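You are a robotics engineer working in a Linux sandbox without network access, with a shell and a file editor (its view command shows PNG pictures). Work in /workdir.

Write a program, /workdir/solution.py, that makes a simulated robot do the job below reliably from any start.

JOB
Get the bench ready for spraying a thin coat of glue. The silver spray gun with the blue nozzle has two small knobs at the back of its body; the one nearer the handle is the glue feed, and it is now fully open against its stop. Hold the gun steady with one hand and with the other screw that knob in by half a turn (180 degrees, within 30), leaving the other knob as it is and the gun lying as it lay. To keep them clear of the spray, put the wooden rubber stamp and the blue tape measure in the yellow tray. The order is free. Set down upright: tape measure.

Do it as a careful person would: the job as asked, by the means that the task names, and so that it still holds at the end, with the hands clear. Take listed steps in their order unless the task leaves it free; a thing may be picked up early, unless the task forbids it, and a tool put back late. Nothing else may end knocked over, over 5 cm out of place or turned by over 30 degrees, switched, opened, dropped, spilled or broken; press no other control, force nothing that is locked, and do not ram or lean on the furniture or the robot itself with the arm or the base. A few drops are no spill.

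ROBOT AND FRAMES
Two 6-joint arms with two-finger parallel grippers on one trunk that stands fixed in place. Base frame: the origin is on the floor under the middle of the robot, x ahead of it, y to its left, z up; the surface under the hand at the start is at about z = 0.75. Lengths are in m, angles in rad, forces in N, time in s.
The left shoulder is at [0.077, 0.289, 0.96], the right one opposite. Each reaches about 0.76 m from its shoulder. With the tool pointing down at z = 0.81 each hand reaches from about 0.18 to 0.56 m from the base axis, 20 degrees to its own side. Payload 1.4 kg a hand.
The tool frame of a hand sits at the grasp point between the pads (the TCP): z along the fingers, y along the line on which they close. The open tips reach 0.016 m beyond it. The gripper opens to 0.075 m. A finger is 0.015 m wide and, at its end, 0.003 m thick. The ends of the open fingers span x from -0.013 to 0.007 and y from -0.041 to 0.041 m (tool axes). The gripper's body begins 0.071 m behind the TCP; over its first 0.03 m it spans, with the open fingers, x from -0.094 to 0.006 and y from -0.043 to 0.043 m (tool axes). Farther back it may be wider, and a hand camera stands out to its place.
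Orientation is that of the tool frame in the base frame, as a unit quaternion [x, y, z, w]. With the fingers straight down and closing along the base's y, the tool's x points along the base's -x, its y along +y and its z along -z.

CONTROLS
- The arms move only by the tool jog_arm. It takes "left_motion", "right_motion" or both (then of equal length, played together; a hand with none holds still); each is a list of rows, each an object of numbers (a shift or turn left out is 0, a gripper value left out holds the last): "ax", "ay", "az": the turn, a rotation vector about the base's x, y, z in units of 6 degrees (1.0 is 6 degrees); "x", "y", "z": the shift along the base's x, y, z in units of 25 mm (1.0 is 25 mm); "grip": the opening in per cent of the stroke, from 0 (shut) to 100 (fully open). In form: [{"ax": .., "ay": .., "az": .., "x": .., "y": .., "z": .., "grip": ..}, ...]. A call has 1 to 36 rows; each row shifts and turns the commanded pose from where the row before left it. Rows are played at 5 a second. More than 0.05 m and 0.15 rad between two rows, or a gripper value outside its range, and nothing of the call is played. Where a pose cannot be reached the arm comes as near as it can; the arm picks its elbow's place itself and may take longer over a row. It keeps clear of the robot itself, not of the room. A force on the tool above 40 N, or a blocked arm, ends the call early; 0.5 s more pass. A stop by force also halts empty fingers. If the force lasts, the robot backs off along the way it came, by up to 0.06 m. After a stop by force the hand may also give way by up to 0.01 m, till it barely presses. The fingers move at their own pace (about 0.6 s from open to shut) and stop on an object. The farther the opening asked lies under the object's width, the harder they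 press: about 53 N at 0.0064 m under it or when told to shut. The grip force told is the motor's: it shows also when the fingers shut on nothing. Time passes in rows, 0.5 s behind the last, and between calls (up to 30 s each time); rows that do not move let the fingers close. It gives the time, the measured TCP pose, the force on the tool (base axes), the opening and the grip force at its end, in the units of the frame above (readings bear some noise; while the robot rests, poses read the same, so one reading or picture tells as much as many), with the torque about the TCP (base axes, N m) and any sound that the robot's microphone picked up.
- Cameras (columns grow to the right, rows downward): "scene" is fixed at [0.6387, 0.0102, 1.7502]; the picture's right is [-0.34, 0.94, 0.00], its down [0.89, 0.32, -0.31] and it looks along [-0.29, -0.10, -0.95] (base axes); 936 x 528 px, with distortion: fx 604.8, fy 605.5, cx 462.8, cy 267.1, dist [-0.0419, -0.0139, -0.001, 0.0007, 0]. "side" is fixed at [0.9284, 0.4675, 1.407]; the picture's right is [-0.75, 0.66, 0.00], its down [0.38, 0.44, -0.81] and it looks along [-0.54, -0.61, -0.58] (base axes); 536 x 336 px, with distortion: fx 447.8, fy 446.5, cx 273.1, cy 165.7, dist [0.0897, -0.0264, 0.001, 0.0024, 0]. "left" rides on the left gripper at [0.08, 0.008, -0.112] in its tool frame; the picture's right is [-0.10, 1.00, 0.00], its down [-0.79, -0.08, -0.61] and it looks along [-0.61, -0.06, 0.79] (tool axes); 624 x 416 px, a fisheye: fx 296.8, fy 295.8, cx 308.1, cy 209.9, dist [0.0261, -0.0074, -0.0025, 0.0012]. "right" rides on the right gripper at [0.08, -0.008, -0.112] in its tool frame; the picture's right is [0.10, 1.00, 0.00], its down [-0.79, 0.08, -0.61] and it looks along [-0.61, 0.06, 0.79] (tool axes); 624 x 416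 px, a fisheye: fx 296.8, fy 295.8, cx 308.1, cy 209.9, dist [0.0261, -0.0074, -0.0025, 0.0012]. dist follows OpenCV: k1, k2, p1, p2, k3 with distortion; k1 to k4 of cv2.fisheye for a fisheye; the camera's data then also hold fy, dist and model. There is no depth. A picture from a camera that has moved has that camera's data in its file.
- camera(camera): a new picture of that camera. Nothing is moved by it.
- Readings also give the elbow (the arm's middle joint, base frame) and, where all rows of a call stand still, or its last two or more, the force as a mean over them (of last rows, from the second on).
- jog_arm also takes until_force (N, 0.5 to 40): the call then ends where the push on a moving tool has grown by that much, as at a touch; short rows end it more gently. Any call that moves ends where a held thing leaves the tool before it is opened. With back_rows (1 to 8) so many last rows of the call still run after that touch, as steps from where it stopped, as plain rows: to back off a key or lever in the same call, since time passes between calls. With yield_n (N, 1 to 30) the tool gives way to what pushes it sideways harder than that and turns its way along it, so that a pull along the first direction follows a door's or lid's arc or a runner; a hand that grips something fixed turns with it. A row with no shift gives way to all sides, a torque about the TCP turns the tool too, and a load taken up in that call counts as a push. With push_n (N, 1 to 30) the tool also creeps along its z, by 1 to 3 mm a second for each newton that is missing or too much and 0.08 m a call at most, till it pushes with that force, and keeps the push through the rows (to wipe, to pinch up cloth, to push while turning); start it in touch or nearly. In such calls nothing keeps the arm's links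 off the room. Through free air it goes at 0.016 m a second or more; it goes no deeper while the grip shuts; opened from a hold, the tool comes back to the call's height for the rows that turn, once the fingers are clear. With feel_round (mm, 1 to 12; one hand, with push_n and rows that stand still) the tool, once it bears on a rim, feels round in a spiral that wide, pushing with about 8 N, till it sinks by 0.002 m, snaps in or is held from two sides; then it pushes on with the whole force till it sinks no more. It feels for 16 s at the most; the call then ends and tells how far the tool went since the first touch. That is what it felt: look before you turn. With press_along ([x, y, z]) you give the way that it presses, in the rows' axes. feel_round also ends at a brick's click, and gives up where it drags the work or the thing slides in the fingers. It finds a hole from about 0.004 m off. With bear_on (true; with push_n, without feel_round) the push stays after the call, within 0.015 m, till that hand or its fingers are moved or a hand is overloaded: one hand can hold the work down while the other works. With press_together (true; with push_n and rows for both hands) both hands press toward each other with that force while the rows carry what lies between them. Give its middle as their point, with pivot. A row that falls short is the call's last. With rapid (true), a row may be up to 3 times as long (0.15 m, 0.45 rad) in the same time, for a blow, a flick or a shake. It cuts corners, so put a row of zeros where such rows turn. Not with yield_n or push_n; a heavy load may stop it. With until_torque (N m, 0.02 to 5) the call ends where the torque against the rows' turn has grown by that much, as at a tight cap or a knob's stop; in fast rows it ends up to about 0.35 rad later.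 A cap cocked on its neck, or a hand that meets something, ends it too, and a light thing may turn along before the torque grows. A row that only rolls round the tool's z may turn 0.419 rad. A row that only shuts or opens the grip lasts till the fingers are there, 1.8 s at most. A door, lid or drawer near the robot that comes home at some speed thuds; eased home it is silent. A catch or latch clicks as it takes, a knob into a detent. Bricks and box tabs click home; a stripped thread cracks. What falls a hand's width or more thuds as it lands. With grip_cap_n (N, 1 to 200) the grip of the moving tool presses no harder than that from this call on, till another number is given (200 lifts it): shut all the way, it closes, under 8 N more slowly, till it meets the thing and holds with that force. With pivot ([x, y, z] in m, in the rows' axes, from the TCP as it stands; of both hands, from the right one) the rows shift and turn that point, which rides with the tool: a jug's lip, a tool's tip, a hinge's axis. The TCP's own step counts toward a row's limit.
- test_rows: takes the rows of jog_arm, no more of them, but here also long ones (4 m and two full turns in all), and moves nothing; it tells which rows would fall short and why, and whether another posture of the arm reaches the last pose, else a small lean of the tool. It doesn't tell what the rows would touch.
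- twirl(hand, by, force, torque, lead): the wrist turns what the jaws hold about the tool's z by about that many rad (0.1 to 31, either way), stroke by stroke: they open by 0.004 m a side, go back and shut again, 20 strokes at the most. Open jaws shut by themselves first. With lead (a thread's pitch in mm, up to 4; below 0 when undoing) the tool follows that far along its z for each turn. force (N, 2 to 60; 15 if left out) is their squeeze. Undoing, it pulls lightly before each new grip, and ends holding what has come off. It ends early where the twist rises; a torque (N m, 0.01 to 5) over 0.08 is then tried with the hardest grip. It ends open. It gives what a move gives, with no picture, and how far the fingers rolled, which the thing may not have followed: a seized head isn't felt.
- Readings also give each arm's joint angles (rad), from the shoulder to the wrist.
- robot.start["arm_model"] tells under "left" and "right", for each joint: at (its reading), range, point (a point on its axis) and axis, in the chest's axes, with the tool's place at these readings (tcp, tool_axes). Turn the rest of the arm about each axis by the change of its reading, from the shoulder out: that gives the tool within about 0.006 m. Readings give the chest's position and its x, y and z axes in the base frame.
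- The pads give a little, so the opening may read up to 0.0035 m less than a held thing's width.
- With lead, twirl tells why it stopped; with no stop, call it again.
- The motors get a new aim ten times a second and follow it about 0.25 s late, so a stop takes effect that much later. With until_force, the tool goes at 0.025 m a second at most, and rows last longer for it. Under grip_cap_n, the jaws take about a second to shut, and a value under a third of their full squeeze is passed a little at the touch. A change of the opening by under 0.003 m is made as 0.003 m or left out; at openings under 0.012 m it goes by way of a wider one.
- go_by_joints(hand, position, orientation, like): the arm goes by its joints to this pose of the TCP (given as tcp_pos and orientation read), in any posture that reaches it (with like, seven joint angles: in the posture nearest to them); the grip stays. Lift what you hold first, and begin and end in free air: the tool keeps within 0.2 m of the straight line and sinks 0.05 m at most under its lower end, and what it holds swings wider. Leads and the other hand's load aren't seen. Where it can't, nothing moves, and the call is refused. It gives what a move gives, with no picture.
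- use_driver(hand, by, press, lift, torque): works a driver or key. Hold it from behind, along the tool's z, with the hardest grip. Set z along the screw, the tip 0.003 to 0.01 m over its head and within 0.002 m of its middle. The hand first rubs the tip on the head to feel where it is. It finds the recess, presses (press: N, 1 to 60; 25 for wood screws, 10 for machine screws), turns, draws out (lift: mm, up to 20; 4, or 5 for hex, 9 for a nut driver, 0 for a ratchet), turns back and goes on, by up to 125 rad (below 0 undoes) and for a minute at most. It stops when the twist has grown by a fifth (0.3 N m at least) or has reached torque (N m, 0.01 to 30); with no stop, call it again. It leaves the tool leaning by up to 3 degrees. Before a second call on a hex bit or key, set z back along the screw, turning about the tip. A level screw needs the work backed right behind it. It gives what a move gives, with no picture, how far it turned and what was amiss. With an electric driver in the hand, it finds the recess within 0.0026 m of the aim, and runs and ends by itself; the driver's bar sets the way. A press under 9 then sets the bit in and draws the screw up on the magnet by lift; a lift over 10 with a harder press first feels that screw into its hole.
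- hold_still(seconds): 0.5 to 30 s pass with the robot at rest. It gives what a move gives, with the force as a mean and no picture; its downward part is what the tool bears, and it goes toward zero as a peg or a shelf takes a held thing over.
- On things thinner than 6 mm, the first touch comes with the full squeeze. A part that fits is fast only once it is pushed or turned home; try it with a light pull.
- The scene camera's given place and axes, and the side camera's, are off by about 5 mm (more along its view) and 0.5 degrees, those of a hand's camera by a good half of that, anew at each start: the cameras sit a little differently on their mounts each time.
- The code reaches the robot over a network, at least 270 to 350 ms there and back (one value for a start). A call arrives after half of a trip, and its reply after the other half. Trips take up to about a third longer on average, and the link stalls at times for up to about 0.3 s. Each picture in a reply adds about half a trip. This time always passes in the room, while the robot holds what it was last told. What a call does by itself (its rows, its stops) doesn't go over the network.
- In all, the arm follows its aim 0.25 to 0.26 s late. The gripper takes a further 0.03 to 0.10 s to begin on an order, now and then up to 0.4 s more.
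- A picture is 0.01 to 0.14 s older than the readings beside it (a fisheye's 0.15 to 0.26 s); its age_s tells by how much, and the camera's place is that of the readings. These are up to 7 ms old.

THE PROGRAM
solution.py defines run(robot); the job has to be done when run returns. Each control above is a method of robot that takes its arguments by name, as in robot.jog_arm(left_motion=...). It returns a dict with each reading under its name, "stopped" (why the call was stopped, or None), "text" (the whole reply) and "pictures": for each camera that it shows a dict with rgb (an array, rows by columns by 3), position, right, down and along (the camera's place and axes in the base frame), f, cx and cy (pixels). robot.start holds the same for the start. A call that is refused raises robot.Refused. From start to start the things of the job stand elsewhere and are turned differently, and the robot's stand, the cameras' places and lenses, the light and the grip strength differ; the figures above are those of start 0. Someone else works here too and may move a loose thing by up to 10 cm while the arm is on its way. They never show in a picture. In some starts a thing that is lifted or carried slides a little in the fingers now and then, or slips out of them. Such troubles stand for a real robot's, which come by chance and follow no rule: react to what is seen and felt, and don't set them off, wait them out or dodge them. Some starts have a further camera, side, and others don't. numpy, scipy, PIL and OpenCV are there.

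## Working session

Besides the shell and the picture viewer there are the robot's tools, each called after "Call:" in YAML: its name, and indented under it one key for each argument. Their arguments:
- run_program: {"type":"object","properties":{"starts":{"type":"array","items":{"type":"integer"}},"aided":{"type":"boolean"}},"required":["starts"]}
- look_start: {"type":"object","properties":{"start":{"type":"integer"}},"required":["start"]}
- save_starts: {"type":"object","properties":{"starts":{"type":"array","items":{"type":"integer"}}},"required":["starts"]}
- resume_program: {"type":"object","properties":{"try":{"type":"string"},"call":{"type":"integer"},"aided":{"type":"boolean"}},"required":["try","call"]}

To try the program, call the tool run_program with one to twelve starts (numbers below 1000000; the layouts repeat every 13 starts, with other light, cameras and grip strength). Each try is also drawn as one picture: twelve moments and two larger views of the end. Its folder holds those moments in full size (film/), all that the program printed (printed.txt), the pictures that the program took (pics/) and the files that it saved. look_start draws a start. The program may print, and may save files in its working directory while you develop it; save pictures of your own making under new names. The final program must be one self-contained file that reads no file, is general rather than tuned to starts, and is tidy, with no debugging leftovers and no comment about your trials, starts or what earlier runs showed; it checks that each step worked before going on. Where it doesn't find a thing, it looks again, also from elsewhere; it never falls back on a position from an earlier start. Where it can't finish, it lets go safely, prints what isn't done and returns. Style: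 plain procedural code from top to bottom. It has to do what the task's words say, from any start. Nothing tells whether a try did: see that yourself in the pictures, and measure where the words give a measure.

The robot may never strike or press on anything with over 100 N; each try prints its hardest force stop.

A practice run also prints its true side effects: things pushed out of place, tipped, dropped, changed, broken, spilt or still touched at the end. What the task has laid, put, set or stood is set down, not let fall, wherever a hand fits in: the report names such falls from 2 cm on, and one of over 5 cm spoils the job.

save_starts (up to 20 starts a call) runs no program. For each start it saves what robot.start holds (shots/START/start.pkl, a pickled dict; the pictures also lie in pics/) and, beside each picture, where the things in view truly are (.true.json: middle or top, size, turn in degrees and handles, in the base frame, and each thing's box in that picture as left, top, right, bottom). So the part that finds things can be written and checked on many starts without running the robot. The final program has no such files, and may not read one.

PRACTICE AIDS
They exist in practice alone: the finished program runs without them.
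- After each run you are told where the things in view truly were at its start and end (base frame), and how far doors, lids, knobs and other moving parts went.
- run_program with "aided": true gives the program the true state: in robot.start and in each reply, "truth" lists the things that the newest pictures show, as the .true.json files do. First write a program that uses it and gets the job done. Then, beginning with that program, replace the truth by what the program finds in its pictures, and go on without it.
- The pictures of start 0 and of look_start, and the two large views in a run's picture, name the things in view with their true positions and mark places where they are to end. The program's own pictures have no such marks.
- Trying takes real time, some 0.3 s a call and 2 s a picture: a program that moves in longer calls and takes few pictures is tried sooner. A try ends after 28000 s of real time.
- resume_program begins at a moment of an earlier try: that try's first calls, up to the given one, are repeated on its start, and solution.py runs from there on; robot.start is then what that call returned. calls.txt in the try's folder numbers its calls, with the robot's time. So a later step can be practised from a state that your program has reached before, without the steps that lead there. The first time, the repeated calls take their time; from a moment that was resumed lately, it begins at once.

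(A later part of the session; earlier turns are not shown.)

View /workdir/v/a.png

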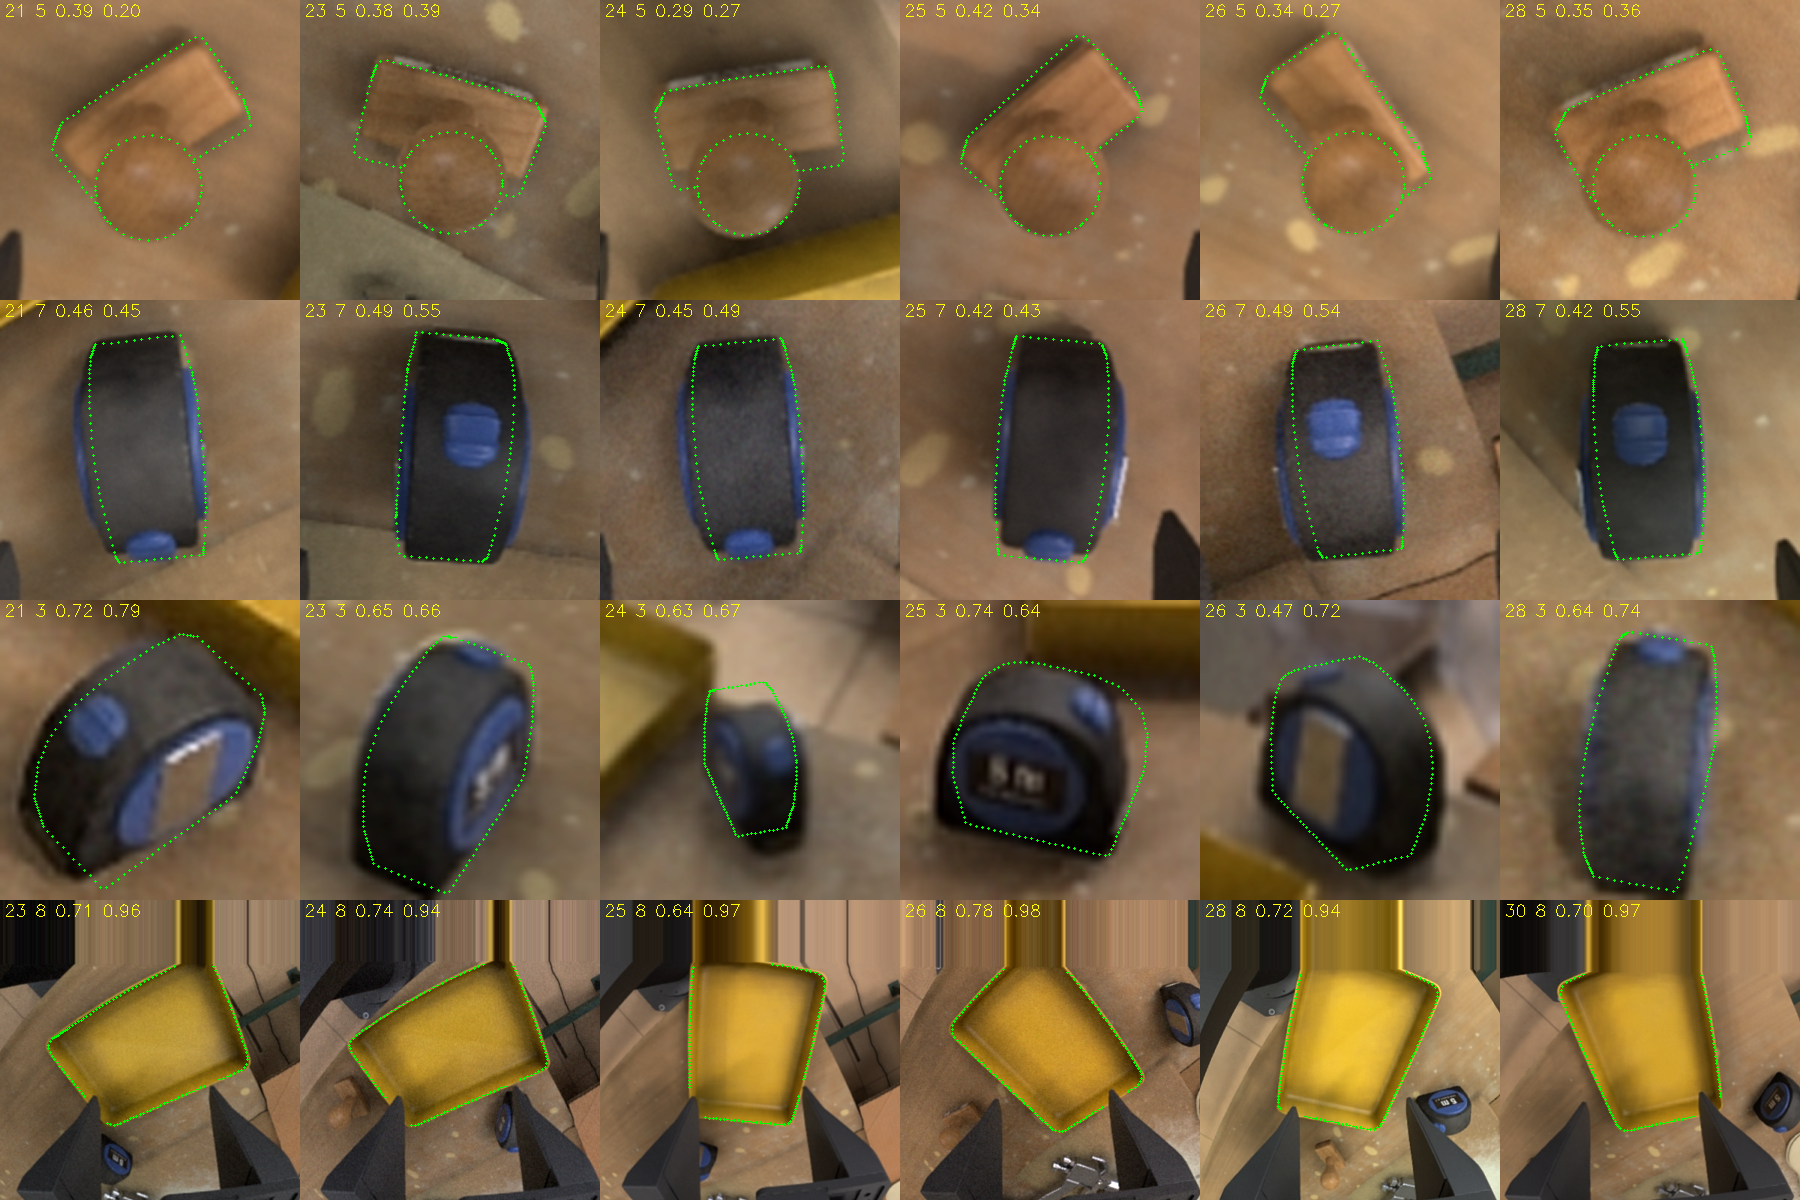

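```bash
cd /workdir && ls && wc -l src/* && cat src/a_geom.py src/b_shapes.py
```

```text
F.json
P.json
an1.py
an2.py
c1.py
c2.py
c3.py
dev.py
f1.py
fit0.py
geo.py
head0.py
ik1.py
kin.py
lib.py
out.txt
ov.py
pics
plot.py
runs
sheet.py
shots
show.py
solution.py
src
start0
t1.py
t2.py
t3.py
t4.py
t5.py
t6.py
truth.py
v
views.pkl
views2.pkl
x1.py
x2.py
x3.py
x4.py
  130 src/a_geom.py
  113 src/b_shapes.py
  110 src/c_fit.py
  163 src/d_motion.py
  130 src/g_knob.py
  646 total
from types import SimpleNamespace

import cv2
import numpy as np
from scipy.spatial import ConvexHull
from scipy.spatial.transform import Rotation

MM = 0.001
BENCH = 0.75
HANDS = ("left", "right")
X, Y, Z = np.eye(3)


class Unfinished(Exception):
    """A step that cannot be carried through."""


# ---------------------------------------------------------------------- poses
# A pose is a 4 x 4 matrix.

def turn(axis, degrees):
    return Rotation.from_rotvec(np.radians(degrees) * np.asarray(axis)).as_matrix()


def pose(position=(0, 0, 0), rotation=np.eye(3)):
    result = np.eye(4)
    result[:3, :3], result[:3, 3] = rotation, position
    return result


def invert(frame):
    return np.linalg.inv(frame)


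def place(frame, points):
    return np.asarray(points) @ frame[:3, :3].T + frame[:3, 3]


def length(vectors):
    return np.linalg.norm(vectors, axis=-1)


def difference(to, start):
    """The shift and the rotation vector, in base axes, that lead from one pose to another."""
    spin = Rotation.from_matrix(to[:3, :3] @ start[:3, :3].T).as_rotvec()
    return np.r_[to[:3, 3] - start[:3, 3], spin]


def advance(start, step):
    return pose(start[:3, 3] + step[:3], Rotation.from_rotvec(step[3:]).as_matrix() @ start[:3, :3])


def between(start, end, share):
    return advance(start, share * difference(end, start))


def raised(frame, height):
    return pose(height * Z) @ frame


def heading(frame):
    return np.degrees(np.arctan2(frame[1, 0], frame[0, 0]))


def standing(xy, yaw, z=BENCH):
    return pose([xy[0], xy[1], z], turn(Z, yaw))


def tool(position, yaw=0, pitch=0, roll=0):
    """Fingers down, then pitched ahead, rolled to the right and headed along yaw."""
    return pose(position, turn(Z, yaw) @ turn(X, roll) @ turn(Y, 180 - pitch))


# ---------------------------------------------------------------------- pictures

def camera_pose(cam):
    axes = np.stack([cam["right"], cam["down"], cam["along"]], 1)
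    return pose(cam["position"], Rotation.from_matrix(axes).as_matrix())


def project(cam, points):
    offset = np.asarray(points) - cam["position"]
    x, y, z = offset @ cam["right"], offset @ cam["down"], offset @ cam["along"]
    k = cam["dist"]
    if cam["model"] == "fisheye":
        r = np.hypot(x, y) + 1e-12
        angle = np.arctan2(r, z)
        scale = angle * np.polyval([k[3], k[2], k[1], k[0], 1], angle ** 2) / r
        u, v = x * scale, y * scale
    else:
        x, y = np.clip(x / z, -1.3, 1.3), np.clip(y / z, -1.3, 1.3)
        r2 = x * x + y * y
        scale = np.polyval([k[4], k[1], k[0], 1], r2)
        u = x * scale + 2 * k[2] * x * y + k[3] * (r2 + 2 * x * x)
        v = y * scale + 2 * k[3] * x * y + k[2] * (r2 + 2 * y * y)
    return np.stack([cam["f"] * u + cam["cx"], cam["fy"] * v + cam["cy"]], -1)


def sample(image, pixels):
    pixels = pixels.astype(np.float32)
    return cv2.remap(image, pixels[..., 0], pixels[..., 1], cv2.INTER_LINEAR, borderMode=cv2.BORDER_REPLICATE)


def in_view(cam, pixels, margin=3):
    rows, columns = cam["rgb"].shape[:2]
    u, v = pixels[..., 0], pixels[..., 1]
    inside = (u > margin) & (u < columns - 1 - margin) & (v > margin) & (v < rows - 1 - margin)
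    if cam["model"] == "fisheye":
        inside &= np.hypot(u - cam["cx"], v - cam["cy"]) < 0.47 * columns
    return inside


def levels(cam):
    return np.log(cv2.GaussianBlur(cam["rgb"].astype(np.float32), (0, 0), 0.7) + 8)


def blueness(cam):
    return levels(cam) @ np.float32([-1, 0, 1])


def yellowness(cam):
    return levels(cam) @ np.float32([0, 0.5, -0.5])


def orangeness(cam):
    return cv2.GaussianBlur(levels(cam), (0, 0), 0.8) @ np.float32([2.5, -2.8, 0.3])


def darkness(cam):
    return -np.exp(levels(cam)).max(-1) / 250


# ---------------------------------------------------------------------- shapes
# Measures are in mm. A shape has marks (edges and convex parts whose outlines show
# against the bench in one shade of the picture) and solids (what can hide a mark).

def flat(corners, z):
    return np.array([(x, y, z) for x, y in corners]) * MM


def prism(corners, low, high):
    return np.vstack([flat(corners, low), flat(corners, high)])


def rod(start, end, radius, end_radius=None):
    start, end = np.array(start, float), np.array(end, float)
    axis = (end - start) / length(end - start)
    u = np.cross(axis, Z if abs(axis[2]) < 0.9 else X)
    u /= length(u)
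    angles = np.linspace(0, 2 * np.pi, 20, endpoint=False)[:, None]
    ring = np.cos(angles) * u + np.sin(angles) * np.cross(axis, u)
    return np.vstack([start + radius * ring, end + (end_radius or radius) * ring]) * MM


def ball(centre, radius):
    rings = np.linspace(-1.4, 1.4, 11)
    return np.vstack([rod(centre + radius * np.sin(a) * Z, centre + radius * np.sin(b) * Z,
                          radius * np.cos(a), radius * np.cos(b)) for a, b in zip(rings[:-1], rings[1:])])


def rounded(long, wide, radius):
    """The corners of a rectangle with rounded corners."""
    angles = np.radians(np.arange(4)[:, None] * 90 + [1, 30, 60, 89]).ravel()
    ways = np.c_[np.cos(angles), np.sin(angles)]
    return np.sign(ways) * [long / 2 - radius, wide / 2 - radius] + radius * ways


def faces(points, grow=0.0):
    planes = np.unique(ConvexHull(points).equations.round(6), axis=0)
    return planes - [0, 0, 0, grow]


def edge(points, sign=1):
    return SimpleNamespace(points=points, convex=False, sign=sign)


def part(points, sign=1):
    return SimpleNamespace(points=points, convex=True, sign=sign)


def make_shape(shade, marks, solids=(), step=2.5):
    return SimpleNamespace(shade=shade, marks=marks, solids=[faces(s) for s in solids], step=step * MM)


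# A finger: place along the tool's z, thickness there, and x of its far edge.
FINGER = [(16, 2.2, -5.9), (12, 3.2, -9.7), (6, 4.2, -15.2), (0, 5.3, -20.0), (-8, 6.6, -24.9),
          (-16, 8.8, -29.8), (-24, 12.3, -34.7), (-34, 16.5, -41.8), (-45, 21.1, -49.6)]
FINGER_NEAR, FINGER_GAP = 6.5, 0.6


def finger_shape(width):
    half, marks = width / MM / 2, []
    for side in (-1, 1):
        outer = [(FINGER_NEAR, side * (half + thick), z) for z, thick, _ in FINGER[::-1]]
        inner = [(x, side * (half + FINGER_GAP), z) for z, _, x in [(16, 0, FINGER_NEAR)] + FINGER]
        marks.append(edge(np.array(outer + inner) * MM))
    return make_shape(darkness, marks, step=1.5)


def gripper_solids(frame, width):
    """Both fingers and the gripper's body, a little enlarged."""
    half = width / MM / 2
    corners = [(7, 16, 3), (-6, 16, 3), (7, 0, 6), (-21, 0, 6), (7, -60, 27), (-70, -60, 27)]
    solids = [np.array([(x, side * (half + out * thick), z) for x, z, thick in corners for out in (0, 1)]) * MM
              for side in (-1, 1)]
    solids.append(prism([(10, -45), (10, 45), (-94, 45), (-94, -45)], -100, -60))
    return [faces(place(frame, solid), 2 * MM) for solid in solids]


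def gun_shape():
    """The gun on its side: x along the glue knob's axis to the nozzle, y to the hook, z up."""
    body = [(9, -13.4), (9, 30.9), (46.2, 30.9), (67.1, 18.9), (91, 12), (91, -13.4)]
    back = [(10.9, -14.1), (12, -41.9), (-4.4, -80.4), (-16.9, -132)]
    front = [(42.7, -14.8), (36.8, -41.9), (25.1, -80.4), (15.6, -128.5)]
    nozzle = rod((124.8, 0, 0), (135.8, 0, 0), 19)
    marks = [edge(flat([(64, -13.4)] + body[:4], 7.8)), edge(flat(back + front[::-1], 8.1)), part(nozzle),
             part(rod((33.7, 46.5, 0), (57.8, 47.3, 0), 3.2)),
             part(rod((-3.8, -141.8, 0), (-4.7, -149, 0), 7.2), -1),
             part(rod((110, -27.4, 0), (110.7, -39.2, 0), 8.4), -1)]
    solids = [prism(body[:4] + [(67.1, -13.4)], -7.8, 7.8), prism(body[3:] + [(67.1, -13.4)], -7.8, 7.8),
              rod((91, 0, 0), (124.8, 0, 0), 12, 14.5), nozzle,
              rod((-21.3, 0, 0), (-12.5, 0, 0), 9.3), rod((-11.5, 20.7, 0), (-3, 20.7, 0), 9.2)]
    solids += [prism([back[i], back[i + 1], front[i + 1], front[i]], -8.1, 8.1) for i in range(3)]
    return make_shape(blueness, marks, solids)


def stamp_shape(r=15.0, zc=62.0, top=22.0, low=2.0):
    parts = [prism(rounded(62, 32, 3), low, top), ball(zc * Z, r)]
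    return make_shape(orangeness, [part(p) for p in parts], parts)


def tape_shape(L=70, H=65, R=24, t=14.0, d=16.0, r=25):
    side = rounded(L, H, R) + [0, H / 2]
    case = prism(np.vstack([side, [(-L / 2 + 6, 0), (L / 2 - 6, 0)]]), -t, t)[:, [0, 2, 1]]
    return make_shape(blueness, [part(np.vstack([case, rod((0, -d, H / 2), (0, d, H / 2), r)]))])


def tray_shape(inset=3.0, R=14):
    walls = np.vstack([flat(rounded(200 - 2 * inset, 140 - 2 * inset, R), 1), flat(rounded(200, 140, R), 40)])
    return make_shape(yellowness, [part(walls)], step=5)


GUN, STAMP, TAPE, TRAY = gun_shape(), stamp_shape(), tape_shape(), tray_shape()
```

```bash
cd /workdir && cat src/c_fit.py src/d_motion.py
```

```text
# ---------------------------------------------------------------------- fitting a shape to a picture

def hidden(eye, points, solids, slack=0.0):
    ray = points - eye
    result = np.zeros(len(points), bool)
    for planes in solids:
        rate = ray @ planes[:, :3].T
        crossing = -(planes[:, :3] @ eye + planes[:, 3]) / np.where(abs(rate) < 1e-12, 1e-12, rate)
        enter = np.where(rate < 0, crossing, 0).max(1)
        leave = np.minimum(np.where(rate >= 0, crossing, 1).min(1), 1)
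        result |= (leave - enter) * length(ray) > slack
    return result


def outline(cam, shape, frame, blockers=()):
    """Points on the visible marks, with the way across the edge in which the shade rises."""
    points, tangents = [], []
    for mark in shape.marks:
        pixels = project(cam, place(frame, mark.points)).astype(np.float32)
        order = np.arange(len(pixels))
        if mark.convex:
            order = cv2.convexHull(pixels, returnPoints=False).ravel()
            order = np.r_[order, order[0]]
        if cv2.contourArea(pixels[order], oriented=True) * mark.sign < 0:
            order = order[::-1]
        sides = np.diff(mark.points[order], axis=0)
        ends = np.cumsum(length(sides))
        stations = np.arange(shape.step / 2, ends[-1], shape.step)
        side = np.searchsorted(ends, stations)
        tangents.append(sides[side] / length(sides[side])[:, None])
        points.append(mark.points[order[side + 1]] - (ends[side] - stations)[:, None] * tangents[-1])
    points, tangents = np.vstack(points), np.vstack(tangents)
    pixels = project(cam, place(frame, points))
    along = project(cam, place(frame, points + shape.step * tangents)) - pixels
    span = length(along) + 1e-9
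    along /= span[:, None]
    facing = ~hidden(place(invert(frame), cam["position"]), points, shape.solids, 2 * MM)
    seen = facing & in_view(cam, pixels) & ~hidden(cam["position"], place(frame, points), blockers)
    return SimpleNamespace(points=points[seen], pixels=pixels[seen], along=along[seen],
                           across=along[seen, ::-1] * [-1, 1], weight=np.minimum(span[seen] / 3, 1),
                           share=span[seen].sum() / span[facing].sum())


def edge_offsets(image, marks, reach):
    """How far across each point the picture's edge lies, in pixels, and how strong it is."""
    steps = np.arange(-reach - 1, reach + 1.01, 0.5)
    lines = marks.pixels[:, None] + steps[:, None] * marks.across[:, None]
    profile = np.mean([sample(image, lines + k * marks.along[:, None]) for k in (-1.5, 0, 1.5)], 0)
    rise, steps = profile[:, 4:] - profile[:, :-4], steps[2:-2]
    best = (np.maximum(rise, 0) * np.exp(-(steps / reach) ** 2)).argmax(1)
    strength = rise[np.arange(len(best)), best]
    peak = np.maximum(rise - strength[:, None] / 2, 0) * (abs(steps - steps[best, None]) <= 1.5)
    return (peak * steps).sum(1) / (peak.sum(1) + 1e-9), strength


def refine(cam, shape, frame, spread, blockers=(), reaches=(10, 7, 5, 4, 3, 3), prior=None):
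    """Pulls the pose onto the picture's edges; spread says how far it may stray from prior."""
    image = shape.shade(cam)
    prior = frame if prior is None else prior
    stiffness = np.diag(1 / np.square(spread))
    for reach in reaches:
        marks = outline(cam, shape, frame, blockers)
        if len(marks.points) < 12:
            return SimpleNamespace(frame=frame, support=0.0, share=0.0)
        offset, strength = edge_offsets(image, marks, reach)
        moved = [project(cam, place(advance(frame, 1e-5 * way), marks.points)) for way in np.eye(6)]
        slope = np.stack([((m - marks.pixels) * marks.across).sum(1) / 1e-5 for m in moved], 1)
        trust = np.clip(strength / 0.12, 0, 1) ** 2 * marks.weight
        step = np.zeros(6)
        for scale in (reach / 2, reach / 3, reach / 4, reach / 4):
            weight = trust / (1 + ((offset - slope @ step) / scale) ** 2) ** 2 / (reach / 3) ** 2
            step = np.linalg.solve(slope.T @ (slope * weight[:, None]) + stiffness,
                                   slope.T @ (weight * offset) - stiffness @ difference(frame, prior))
        frame = advance(frame, step)
    support = trust[abs(offset - slope @ step) < 1.2].sum() / marks.weight.sum()
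    return SimpleNamespace(frame=frame, support=support, share=marks.share)


def about_eye(cam, frame, axis, degrees):
    return pose(cam["position"], turn(axis, degrees)) @ pose(-cam["position"]) @ frame


def variants(cam, frame, rolls=(-6, -3, 0, 3, 6), depths=(-0.1, -0.05, 0, 0.05, 0.1)):
    """The pose turned about the line of sight and shifted along it."""
    ray = frame[:3, 3] - cam["position"]
    return [pose(depth * ray) @ about_eye(cam, frame, ray / length(ray), roll) for roll in rolls for depth in depths]


def match(cam, shape, frames, span, blockers=(), blur=2.0):
    """Slides each of the poses across the picture, by up to span pixels; gives the best and its score."""
    rise_v, rise_u = np.gradient(cv2.GaussianBlur(shape.shade(cam), (0, 0), blur))
    rise = np.dstack([rise_u, rise_v])
    rise /= length(rise)[..., None] + 0.02
    shifts = np.mgrid[-span:span + 1:blur, -span:span + 1:blur].reshape(2, -1).T
    best_score, best, shift = -1.0, frames[0], np.zeros(2)
    for frame in frames:
        marks = outline(cam, shape, frame, blockers)
        if len(marks.points) < 12:
            continue
        pixels = marks.pixels + shifts[:, None]
        agreement = (sample(rise, pixels) * marks.across).sum(-1) * in_view(cam, pixels)
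        scores = agreement @ marks.weight / marks.weight.sum()
        if scores.max() > best_score:
            best_score, best, shift = scores.max(), frame, shifts[scores.argmax()]
    axes = np.stack([cam["down"], cam["right"]])
    origin = project(cam, best[:3, 3])
    rates = np.stack([project(cam, about_eye(cam, best, axis, 1)[:3, 3]) - origin for axis in axes], 1)
    return about_eye(cam, best, np.linalg.solve(rates, shift) @ axes, 1), best_score


# ---------------------------------------------------------------------- the arms

OPEN = 0.075
JOINTS = [0, 1, 3, 4, 5, 6]
FRICTION = np.array([4.5, 16, 4.5, 3.5, 5.5, 4.5]) * 0.001  # how far each joint trails its command, in rad


def make_rig(robot):
    rig = SimpleNamespace(robot=robot, reading=robot.start, arms={})
    chest = pose(robot.start["chest position"], np.array(robot.start["chest axes"]).T)
    for hand in HANDS:
        model = robot.start["arm_model"][hand]
        axes, points, at, limits = (np.array(model[key])[JOINTS] for key in ("axis", "point", "at", "range"))
        rig.arms[hand] = SimpleNamespace(
            chest=chest, axes=axes / length(axes)[:, None], points=points, at=at, limits=limits,
            tool=pose(model["tcp"], Rotation.from_matrix(np.array(model["tool_axes"]).T).as_matrix()),
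            command=tcp(rig, hand), sag=np.zeros(6), fingers=np.eye(4),
            mount=invert(camera_pose(robot.start["pictures"][hand])) @ tcp(rig, hand))
    return rig


def tcp(rig, hand):
    return pose(rig.reading[hand + "_tcp_pos"], Rotation.from_quat(rig.reading[hand + "_orientation"]).as_matrix())


def opening(rig, hand):
    return rig.reading[hand + "_grip_width"]


def forward(arm, angles):
    """The tool's pose at these joint angles, and how each joint moves it."""
    frame, axes, points = arm.chest, [], []
    for axis, point, angle in zip(arm.axes, arm.points, angles - arm.at):
        axes.append(frame[:3, :3] @ axis)
        points.append(place(frame, point))
        rotation = turn(axis, np.degrees(angle))
        frame = frame @ pose(point - rotation @ point, rotation)
    frame = frame @ arm.tool
    return frame, np.c_[np.cross(axes, frame[:3, 3] - points), axes].T


def inverse(arm, target, angles):
    """Joint angles for a pose, from a posture near it; None where it is out of reach."""
    for _ in range(30):
        frame, rates = forward(arm, angles)
        error = difference(target, frame)
        if length(error) < 2e-5:
            return angles
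        step = np.linalg.solve(rates.T @ rates + 1e-5 * np.eye(6), rates.T @ error)
        step *= min(1, 0.4 / abs(step).max())
        angles = np.clip(angles + step, arm.limits[:, 0] + 0.015, arm.limits[:, 1] - 0.015)
    return None


def posture(rig, hand):
    read = np.array(rig.reading[hand + "_joint angles"])[JOINTS]
    exact = inverse(rig.arms[hand], tcp(rig, hand), read)
    return read if exact is None else exact


def reachable(rig, hand, target):
    return inverse(rig.arms[hand], target, rig.arms[hand].at) is not None


def send(rig, hand, rows, **options):
    """Plays the rows; a stop takes the commanded pose back to the measured one."""
    for first in range(0, len(rows), 36):
        rig.reading = rig.robot.jog_arm(**{hand + "_motion": rows[first:first + 36]}, **options)
        if rig.reading["stopped"]:
            rig.arms[hand].command = tcp(rig, hand)
            return False
    return True


def drive(rig, hand, goals, grip=None, push=0.0, **options):
    """Leads the joints through the goals, one a row, ahead of them by their friction and by push."""
    arm = rig.arms[hand]
    last, aims = posture(rig, hand), []
    for goal in goals:
        aims.append(goal + push + FRICTION * np.sign(goal - last) * (abs(goal - last) > 2e-4))
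        last = goal
    rows = []
    for aim in aims + [aims[-1], aims[-1], last]:
        command = forward(arm, aim + arm.sag)[0]
        step = difference(command, arm.command)
        parts = int(max(length(step[:3]) / 0.048, length(step[3:]) / 0.145)) + 1
        row = np.r_[step[:3] / 0.025, np.degrees(step[3:]) / 6] / parts
        rows += [dict(zip(("x", "y", "z", "ax", "ay", "az"), row.tolist())) for _ in range(parts)]
        arm.command = command
    if grip is not None:
        rows[0]["grip"] = percent(grip)
    return send(rig, hand, rows, **options)


def percent(width):
    return float(np.clip(width / OPEN * 100, 0, 100))


def follow(rig, hand, path, count, grip=None, free=False, **options):
    """Runs along path(0..1) in about count rows, easing in and out. Moves in free air show the joints' sag."""
    arm = rig.arms[hand]
    goals, angles = [], posture(rig, hand)
    for share in (1 - np.cos(np.pi * np.arange(1, count + 1) / count)) / 2:
        angles = inverse(arm, path(share), angles)
        if angles is None:
            raise Unfinished(f"the {hand} hand cannot reach where it has to go")
        goals.append(angles)
    arrived = drive(rig, hand, goals, grip, **options)
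    if arrived and free:
        arm.sag = np.clip(arm.sag + 0.3 * (angles - posture(rig, hand)), -0.02, 0.02)
    return arrived


def move(rig, hand, target, grip=None, speed=0.1, **options):
    """A straight move; speed is in m/s."""
    start = tcp(rig, hand)
    step = difference(target, start)
    seconds = max(length(step[:3]), 0.3 * length(step[3:])) / speed
    return follow(rig, hand, lambda share: between(start, target, share), int(5 * seconds) + 2, grip, **options)


def settle(rig, hand, target, tolerance=MM, tries=3):
    """Nudges the joints until the reading agrees with the target."""
    weights = np.array([1, 1, 1, 0.04, 0.04, 0.04])
    reluctance = np.diag(np.square([0.02, 0.08, 0.04, 0.02, 0.02, 0.01]))
    push = np.zeros(6)
    for _ in range(tries):
        error = difference(target, tcp(rig, hand)) * weights
        if length(error[:3]) < tolerance and length(error[3:]) < 2 * tolerance:
            return
        angles = posture(rig, hand)
        rates = forward(rig.arms[hand], angles)[1] * weights[:, None]
        step = np.linalg.solve(rates.T @ rates + reluctance, rates.T @ error)
        step[abs(step) * length(rates.T) < tolerance / 3] = 0
        if not drive(rig, hand, [angles + step / 2, angles + step], push=push * (push * step > 0)):
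            return
        push = np.clip(push + 0.6 * (angles + step - posture(rig, hand)), -0.005, 0.005)


def set_grip(rig, hand, width, force=200):
    send(rig, hand, [{"grip": percent(width)}, {}, {}], grip_cap_n=force)
    return opening(rig, hand)


def look(rig, camera):
    return rig.robot.camera(camera=camera)["pictures"][camera]


def fingers_pose(rig, hand, cam):
    """Where the fingers are in the frame of the hand camera's data."""
    return camera_pose(cam) @ rig.arms[hand].mount @ rig.arms[hand].fingers


def calibrate(rig, hand, cam):
    """Finds how the hand's camera sits against the open fingers."""
    nominal = camera_pose(cam) @ rig.arms[hand].mount
    found = refine(cam, finger_shape(opening(rig, hand)), nominal, [3 * MM] * 3 + [1e-4] * 3,
                   reaches=(16, 12, 10, 8, 6, 4, 3, 3, 3))
    if found.support > 0.6:
        rig.arms[hand].fingers = invert(nominal) @ found.frame
    return found.support > 0.6
```

```bash
cd /workdir && cat src/g_knob.py x3.py x4.py dev.py f1.py truth.py show.py
```

```text
# ---------------------------------------------------------------------- the glue knob
# The knob lies too near the bench to be taken end on. The left hand holds the gun by its hook and
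# tips its back a few millimetres off the bench. The right hand takes the knob from above with the
# corners of its fingertips, behind the other knob, and rolls about the knob's axis in short strokes.
# Grasps are poses in the gun's frame.

HALF_TURN = 180
FIRST_ROLL, SWING = -8, 36
KNOB_WIDTH = (14 * MM, 19 * MM)
KNOB_OPENING = 30 * MM
HOOK_WIDTH = (4 * MM, 11 * MM)
HOOK_OPENING = 20 * MM
TIP_CORNER = np.array([-5.9, 0, 16]) * MM


def knob_grasp(roll, back=0, up=0):
    corner = np.array([-17 - back, 0, -3 + up]) * MM
    return pose(rotation=turn(X, roll)) @ tool(corner, pitch=27) @ pose(-TIP_CORNER)


def hook_grasp(back=0):
    return tool(np.array([45, 47, 1]) * MM, pitch=12, roll=-50) @ pose(np.array([3, 0, -10.5 - back]) * MM)


def tipped(gun, degrees=11.5):
    """The gun turned about the line on which its nozzle and its handle rest."""
    rest = pose(np.array([130, 0, -19]) * MM)
    return gun @ rest @ pose(rotation=turn((X + Y) / np.sqrt(2), degrees)) @ invert(rest)


def roll_of(fingers):
    return np.degrees(np.arctan2(fingers[2, 1], fingers[1, 1]))


def miss(fingers, grasp):
    """How far the fingertips are off a grasp, in mm: along the gun, across the jaws and upward."""
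    return (place(fingers, TIP_CORNER) - place(grasp, TIP_CORNER)) @ turn(X, roll_of(grasp)) / MM


def sight_gun(rig, hand, gun, span=24):
    """The gun as this hand's camera places it, and the pose of the fingers on the gun."""
    for _ in range(2):
        cam = look(rig, hand)
        fingers = fingers_pose(rig, hand, cam)
        blockers = gripper_solids(fingers, opening(rig, hand))
        if hand == "right":
            blockers += gripper_solids(gun @ hook_grasp(), opening(rig, "left"))
        if span > 30:
            start, _ = match(cam, GUN, variants(cam, gun), span, blockers)
            fits = [refine(cam, GUN, start, [12 * MM] * 3 + [0.06] * 3, blockers)]
        else:
            start, _ = match(cam, GUN, [gun], span, blockers)
            fits = [refine(cam, GUN, frame, [5 * MM] * 3 + [0.015] * 3, blockers, prior=gun) for frame in (gun, start)]
        found = max(fits, key=lambda fit: fit.support)
        if found.support > 0.38:
            return found.frame, invert(found.frame) @ fingers
        span = 70
    raise Unfinished(f"the {hand} hand's camera has lost the gun")


def on_gun(rig, hand, gun, grasp):
    """The tool pose that puts the fingers at this grasp."""
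    return gun @ grasp @ invert(rig.arms[hand].fingers)


def steer(rig, hand, gun, grasp, tolerance, grip=None, speed=0.06, tries=4):
    """Brings the fingers to a pose on the gun by sight; gives the gun and whether they got there."""
    move(rig, hand, on_gun(rig, hand, gun, grasp), grip, speed)
    for attempt in range(tries):
        if attempt:
            settle(rig, hand, on_gun(rig, hand, gun, grasp), min(tolerance) * MM / 2, tries=2)
        gun, fingers = sight_gun(rig, hand, gun)
        if np.all(abs(miss(fingers, grasp)) < tolerance):
            return gun, True
    return gun, False


def hold_gun(rig, gun):
    """Pinches the gun's hook with the left hand; gives the gun as that hand sees it."""
    move(rig, "left", on_gun(rig, "left", gun, hook_grasp(70)), free=True)
    gun, _ = sight_gun(rig, "left", gun, span=50)
    gun, _ = steer(rig, "left", gun, hook_grasp(30), (5, 5, 5), grip=HOOK_OPENING)
    for _ in range(4):
        gun, _ = steer(rig, "left", gun, hook_grasp(13), (3, 2.5, 3))
        gun, there = steer(rig, "left", gun, hook_grasp(), (4.5, 3, 2), speed=0.03, tries=3)
        if there and HOOK_WIDTH[0] < set_grip(rig, "left", 0, 35) < HOOK_WIDTH[1]:
            return sight_gun(rig, "left", gun)[0]
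        set_grip(rig, "left", HOOK_OPENING)
    raise Unfinished("the gun's hook could not be gripped")


def stroke(rig, gun, bend, degrees):
    """One grip and turn of the knob. Gives the gun and the angle by which the knob has turned.

    bend is how far the arm's readings stray from the truth over a full swing.
    """
    gun, _ = steer(rig, "right", gun, knob_grasp(FIRST_ROLL, 9), (3, 4, 4))
    gun, there = steer(rig, "right", gun, knob_grasp(FIRST_ROLL), (1.8, 2.5, 3), speed=0.02)
    turned = 0.0
    if there and KNOB_WIDTH[0] < set_grip(rig, "right", 0, 20) < KNOB_WIDTH[1]:
        before = invert(gun) @ tcp(rig, "right") @ rig.arms["right"].fingers
        end = advance(gun, bend * degrees / SWING)
        follow(rig, "right", lambda share: on_gun(
            rig, "right", between(gun, end, share), pose(rotation=turn(X, share * degrees)) @ before), 12)
        turned = roll_of(invert(end) @ tcp(rig, "right")) - roll_of(before)
        if opening(rig, "right") < KNOB_WIDTH[0]:
            turned /= 2
    set_grip(rig, "right", KNOB_OPENING)
    move(rig, "right", on_gun(rig, "right", advance(gun, bend * turned / SWING), knob_grasp(FIRST_ROLL + turned, 12)),
         speed=0.03)
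    move(rig, "right", on_gun(rig, "right", gun, knob_grasp(FIRST_ROLL, 12)))
    set_grip(rig, "right", OPEN)
    return gun, turned


def turn_knob(rig, gun):
    move(rig, "right", on_gun(rig, "right", gun, knob_grasp(0, 25, 45)), free=True)
    gun, _ = sight_gun(rig, "right", gun, span=50)
    ahead, _ = steer(rig, "right", gun, knob_grasp(FIRST_ROLL + SWING, 12, 16), (5, 5, 4))
    gun, _ = steer(rig, "right", ahead, knob_grasp(FIRST_ROLL, 12, 16), (5, 5, 4))
    bend = difference(ahead, gun)
    for _ in range(8):
        left = HALF_TURN - rig.turned
        if left < 7:
            return gun
        gun, turned = stroke(rig, gun, bend, min(SWING, left))
        rig.turned += turned
    raise Unfinished("the knob could not be turned all the way")


def run(robot):
    rig = make_rig(robot); rig.turned = 0
    G = pose([0.537, -0.107, 0.765], turn(Z, 21) @ turn(Y, -4))
    move(rig, 'right', tool([0.36, -0.22, 0.93], 10, 15), free=True)
    move(rig, 'left', tool([0.45, 0.08, 0.93], 21, 15, -35), free=True)
    print(calibrate(rig, 'left', look(rig, 'left')), rig.arms['left'].fingers[:3, 3] * 1000)
    print(calibrate(rig, 'right', look(rig, 'right')), rig.arms['right'].fingers[:3, 3] * 1000)
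    gl = hold_gun(rig, G)
    lying = tcp(rig, 'left')
    up = tipped(gl) @ invert(gl) @ lying
    move(rig, 'left', up, speed=0.02); settle(rig, 'left', up, 1.5 * MM)
    print('LIFT', difference(tcp(rig, 'left'), lying) * 1000)
    sight_gun(rig, 'left', tipped(gl))
    gr = turn_knob(rig, tipped(G))
    move(rig, 'right', gr @ knob_grasp(0, 25, 60))
    sight_gun(rig, 'left', tipped(gl))
    move(rig, 'left', lying, speed=0.02); settle(rig, 'left', lying, 1.5 * MM)
    sight_gun(rig, 'left', gl)
    set_grip(rig, 'left', HOOK_OPENING)
    sight_gun(rig, 'left', gl)
    move(rig, 'left', gl @ hook_grasp(70))
    print('TURNED', rig.turned)


def run(robot):
    rig = make_rig(robot)
    park = {h: tool([0.27, s * 0.47, 0.98], -s * 40) for h, s in (('left', 1), ('right', -1))}
    for h in HANDS: move(rig, h, park[h], speed=0.2, free=True)
    for h in HANDS: print(h, calibrate(rig, h, look(rig, h)), rig.arms[h].fingers[:3, 3] * 1000)
    look(rig, 'scene')
    if 'side' in robot.start['pictures']: look(rig, 'side')
    for name in ('check stamp', 'tape measure', 'heel pad tray'):
        t = TRUE[name]; c = np.array(t['centre']); h = 'left' if c[1] > 0 else 'right'
        s = 1 if h == 'left' else -1
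        radial = np.degrees(np.arctan2(c[1] - 0.3 * s, c[0] - 0.06))
        yaw = radial if name != 'tape measure' else radial + (t['yaw'] - radial + 90) % 180 - 90
        for z in (0.91, 0.865):
            for pitch in (0, 8, 16):
                T = tool([c[0], c[1], z]) ; T = pose(T[:3, 3], turn(Z, radial) @ turn(Y, -pitch) @ turn(Z, yaw - radial) @ turn(Y, 180))
                if reachable(rig, h, T): break
            else: print('unreachable', name); continue
            move(rig, h, T, speed=0.2, free=True); look(rig, h); LOG[-1]['what'] = name; LOG[-1]['fingers'] = fingers_pose(rig, h, LOG[-1]['cam'])
        move(rig, h, raised(T, 0.04), speed=0.2)
        move(rig, h, park[h], speed=0.2)


# ---- development hooks
import pickle as _pk, time as _tm
np.set_printoptions(precision=1, suppress=True, linewidth=200, formatter={'float': lambda x: '%5.1f' % x})
LOG = []; TRUE = {}
_look, _refine, _drive, _run = look, refine, drive, run
VERBOSE = False
def look(rig, camera):
    reply = rig.robot.camera(camera=camera); cam = reply['pictures'][camera]; cam['n'] = len(LOG)
    for t in reply.get('truth') or []: TRUE[t['name']] = t
    LOG.append(dict(cam=cam, name=camera, reading={k: v for k, v in rig.reading.items() if k != 'pictures'}, fits=[], truth=dict(TRUE)))
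    return cam
def refine(cam, shape, frame, spread, blockers=(), *a, **k):
    r = _refine(cam, shape, frame, spread, blockers, *a, **k)
    if 'n' in cam:
        m = outline(cam, shape, r.frame, blockers)
        LOG[cam['n']]['fits'].append(dict(frame=r.frame, support=r.support, share=r.share, pixels=m.pixels, start=frame, shade=shape.shade.__name__, blockers=blockers))
    return r
def drive(rig, hand, goals, grip=None, **o):
    q0 = posture(rig, hand); ok = _drive(rig, hand, goals, grip, **o)
    odd = [k for k in rig.reading if any(w in k for w in ('reach', 'clear', 'short', 'sound', 'heard'))]
    if VERBOSE or odd or not ok:
        e = difference(forward(rig.arms[hand], goals[-1])[0], tcp(rig, hand))
        print('   t%.0f' % rig.reading['clock'], hand[0], len(goals), 'ask', np.clip((goals[-1] - q0) * 1000, -99, 99), 'short', (goals[-1] - posture(rig, hand)) * 1000, 'mm', e[:3] * 1000, 'F', np.array(rig.reading[hand + '_contact_force']), rig.reading['stopped'] or '', [(k, rig.reading[k]) for k in odd] or '')
    return ok
import builtins as _bi
_OUT = open('out.txt', 'w')
def print(*a, **k): _bi.print(*a, file=_OUT, flush=True)
def run(robot):
    try: _run(robot)
    except Unfinished as e: print('UNFINISHED', e)
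    finally: _pk.dump(LOG, open('log.pkl', 'wb'))
_set_grip = set_grip
def set_grip(rig, hand, width, force=200):
    w = _set_grip(rig, hand, width, force)
    if width < 0.004: print('  grip', hand, '%.1f mm %.0f N' % (w * 1000, rig.reading[hand + '_grip_force']), rig.reading['stopped'] or '')
    return w
def knobs():
    if 'glue flow knob' not in TRUE: return ''
    k = TRUE['glue flow knob']; return 'TRUE %.1f %s piv %s' % (360 - k['now'], TRUE.get('spray width knob', {}).get('now'), np.array(k['pivot']) * 1000)
if 'sight_gun' in globals():
    _sight, _stroke = sight_gun, stroke
    def sight_gun(rig, hand, gun, span=24):
        g, f = _sight(rig, hand, gun, span); e = LOG[-1]
        print('  pic', len(LOG) - 1, hand[0], 'sup', [round(float(x['support']), 2) for x in e['fits']], 'moved', difference(g, gun)[:3] * 1000, 'corner', place(f, TIP_CORNER) * 1000, 'roll %.1f' % roll_of(f), 'w %.1f' % (opening(rig, hand) * 1000), knobs())
        return g, f
    def stroke(rig, gun, bend, degrees):
        g, t = _stroke(rig, gun, bend, degrees); print('STROKE asked %.1f turned %.1f sum %.1f' % (degrees, t, rig.turned + t), 'bend', bend * 1000); return g, t
import pickle,cv2,numpy as np, lib as S,sys
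from sheet import sheet
np.set_printoptions(precision=1,suppress=True,linewidth=200)
def views(name,idx):
    V=[]
    for s in (21,23,24,25,26,28,30,32):
        L=pickle.load(open(f'runs/014_start{s}/log.pkl','rb'))
        t=L[-1]['truth'][name]; F=S.standing(t['centre'],t['yaw'])
        for i in idx:
            if i<len(L):
                e=L[i]; bl=S.gripper_solids(e['fingers'],0.075) if 'fingers' in e else []
                V.append((f'{s} {i}',e['cam'],F,bl))
    return V
SP=[.012,.012,.008,.05,.05,.2]
def draw(cam,shape,F,bl,r=70,size=300):
    u=S.project(cam,S.place(F,[0,0,0.035])); z=size/(2*r)
    im=cv2.resize(cv2.getRectSubPix(cam['rgb'],(2*r,2*r),(float(u[0]),float(u[1]))),(size,size),interpolation=cv2.INTER_CUBIC)
    im=np.ascontiguousarray(np.clip(im*1.4,0,255).astype(np.uint8))
    for p in S.outline(cam,shape,F,bl).pixels: cv2.circle(im,tuple(np.round((p-u)*z+size/2-.5).astype(int).tolist()),1,(0,255,0),-1)
    return im
if __name__=='__main__':
    ims=[];lab=[]
    for name,shape,idx,r in (('check stamp',S.STAMP,(5,),70),('tape measure',S.TAPE,(7,),75),('tape measure',S.TAPE,(3,),25),('heel pad tray',S.TRAY,(8,),200)):
        for l,cam,F,bl in views(name,idx)[:6]:
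            st,sc=S.match(cam,shape,[F],40 if cam['model']=='fisheye' else 10,bl)
            f=S.refine(cam,shape,st,SP,bl)
            ims.append(draw(cam,shape,f.frame,bl,r)); lab.append(l+' %.2f %.2f'%(sc,f.support))
    sheet(ims,'v/a.png',6,lab)
import json,glob,pickle,sys
def truth(s):
    T={}
    for f in sorted(glob.glob(f'/workdir/shots/{s}/pics/*.true.json')):
        for t in json.load(open(f))['things']: T.setdefault(t['name'],t)
    return T
def start(s): return pickle.load(open(f'/workdir/shots/{s}/start.pkl','rb'))
if __name__=='__main__':
  for s in range(20):
    T=truth(s); d=start(s)
    print(s,list(d['pictures']),d['left_tcp_pos'],d['right_tcp_pos'],d['chest position'], d['pictures']['scene']['position'], d['pictures']['scene']['rgb'].shape)
    for n in ['glue spray gun','check stamp','tape measure','heel pad tray']:
        t=T.get(n); print('   ',n,t and (t['centre'],t['size'],t['yaw'],t['tilt'],t['foot_top_z']))
    for n in ['glue flow knob','spray width knob']:
        t=T.get(n); print('   ',n,t and (t['centre'],t['handles'],t['axis'],t['pivot'],t['now'],t['shut_open']))
    print('    others',[ (n,t.get('centre')) for n,t in T.items() if n not in ['glue spray gun','check stamp','tape measure','heel pad tray','glue flow knob','spray width knob','spray gun trigger','pad tray']])
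import sys,pickle,cv2,numpy as np; from sheet import sheet
def over(e,z=1.5,gain=1.5,fits=True,crop=None):
    im=e['cam']['rgb']; o=np.zeros(2)
    if crop: im=im[crop[1]:crop[3],crop[0]:crop[2]]; o=np.array(crop[:2])
    im=np.ascontiguousarray(np.clip(cv2.resize(im,None,fx=z,fy=z,interpolation=cv2.INTER_CUBIC)*gain,0,255).astype(np.uint8))
    if fits:
        for f in e['fits']:
            for u in f['pixels']-o: cv2.circle(im,tuple(np.round((u+0.5)*z-0.5).astype(int).tolist()),1,(0,255,0) if f['support']>0.45 else (255,0,0),-1)
    return im
if __name__=='__main__':
    L=pickle.load(open(f'runs/{sys.argv[1]}/log.pkl','rb')); ids=eval(sys.argv[2]); kw=eval('dict(%s)'%(sys.argv[4] if len(sys.argv)>4 else ''))
    sheet([over(L[i],**kw) for i in ids],'v/a.png',int(sys.argv[3]),ids)
```

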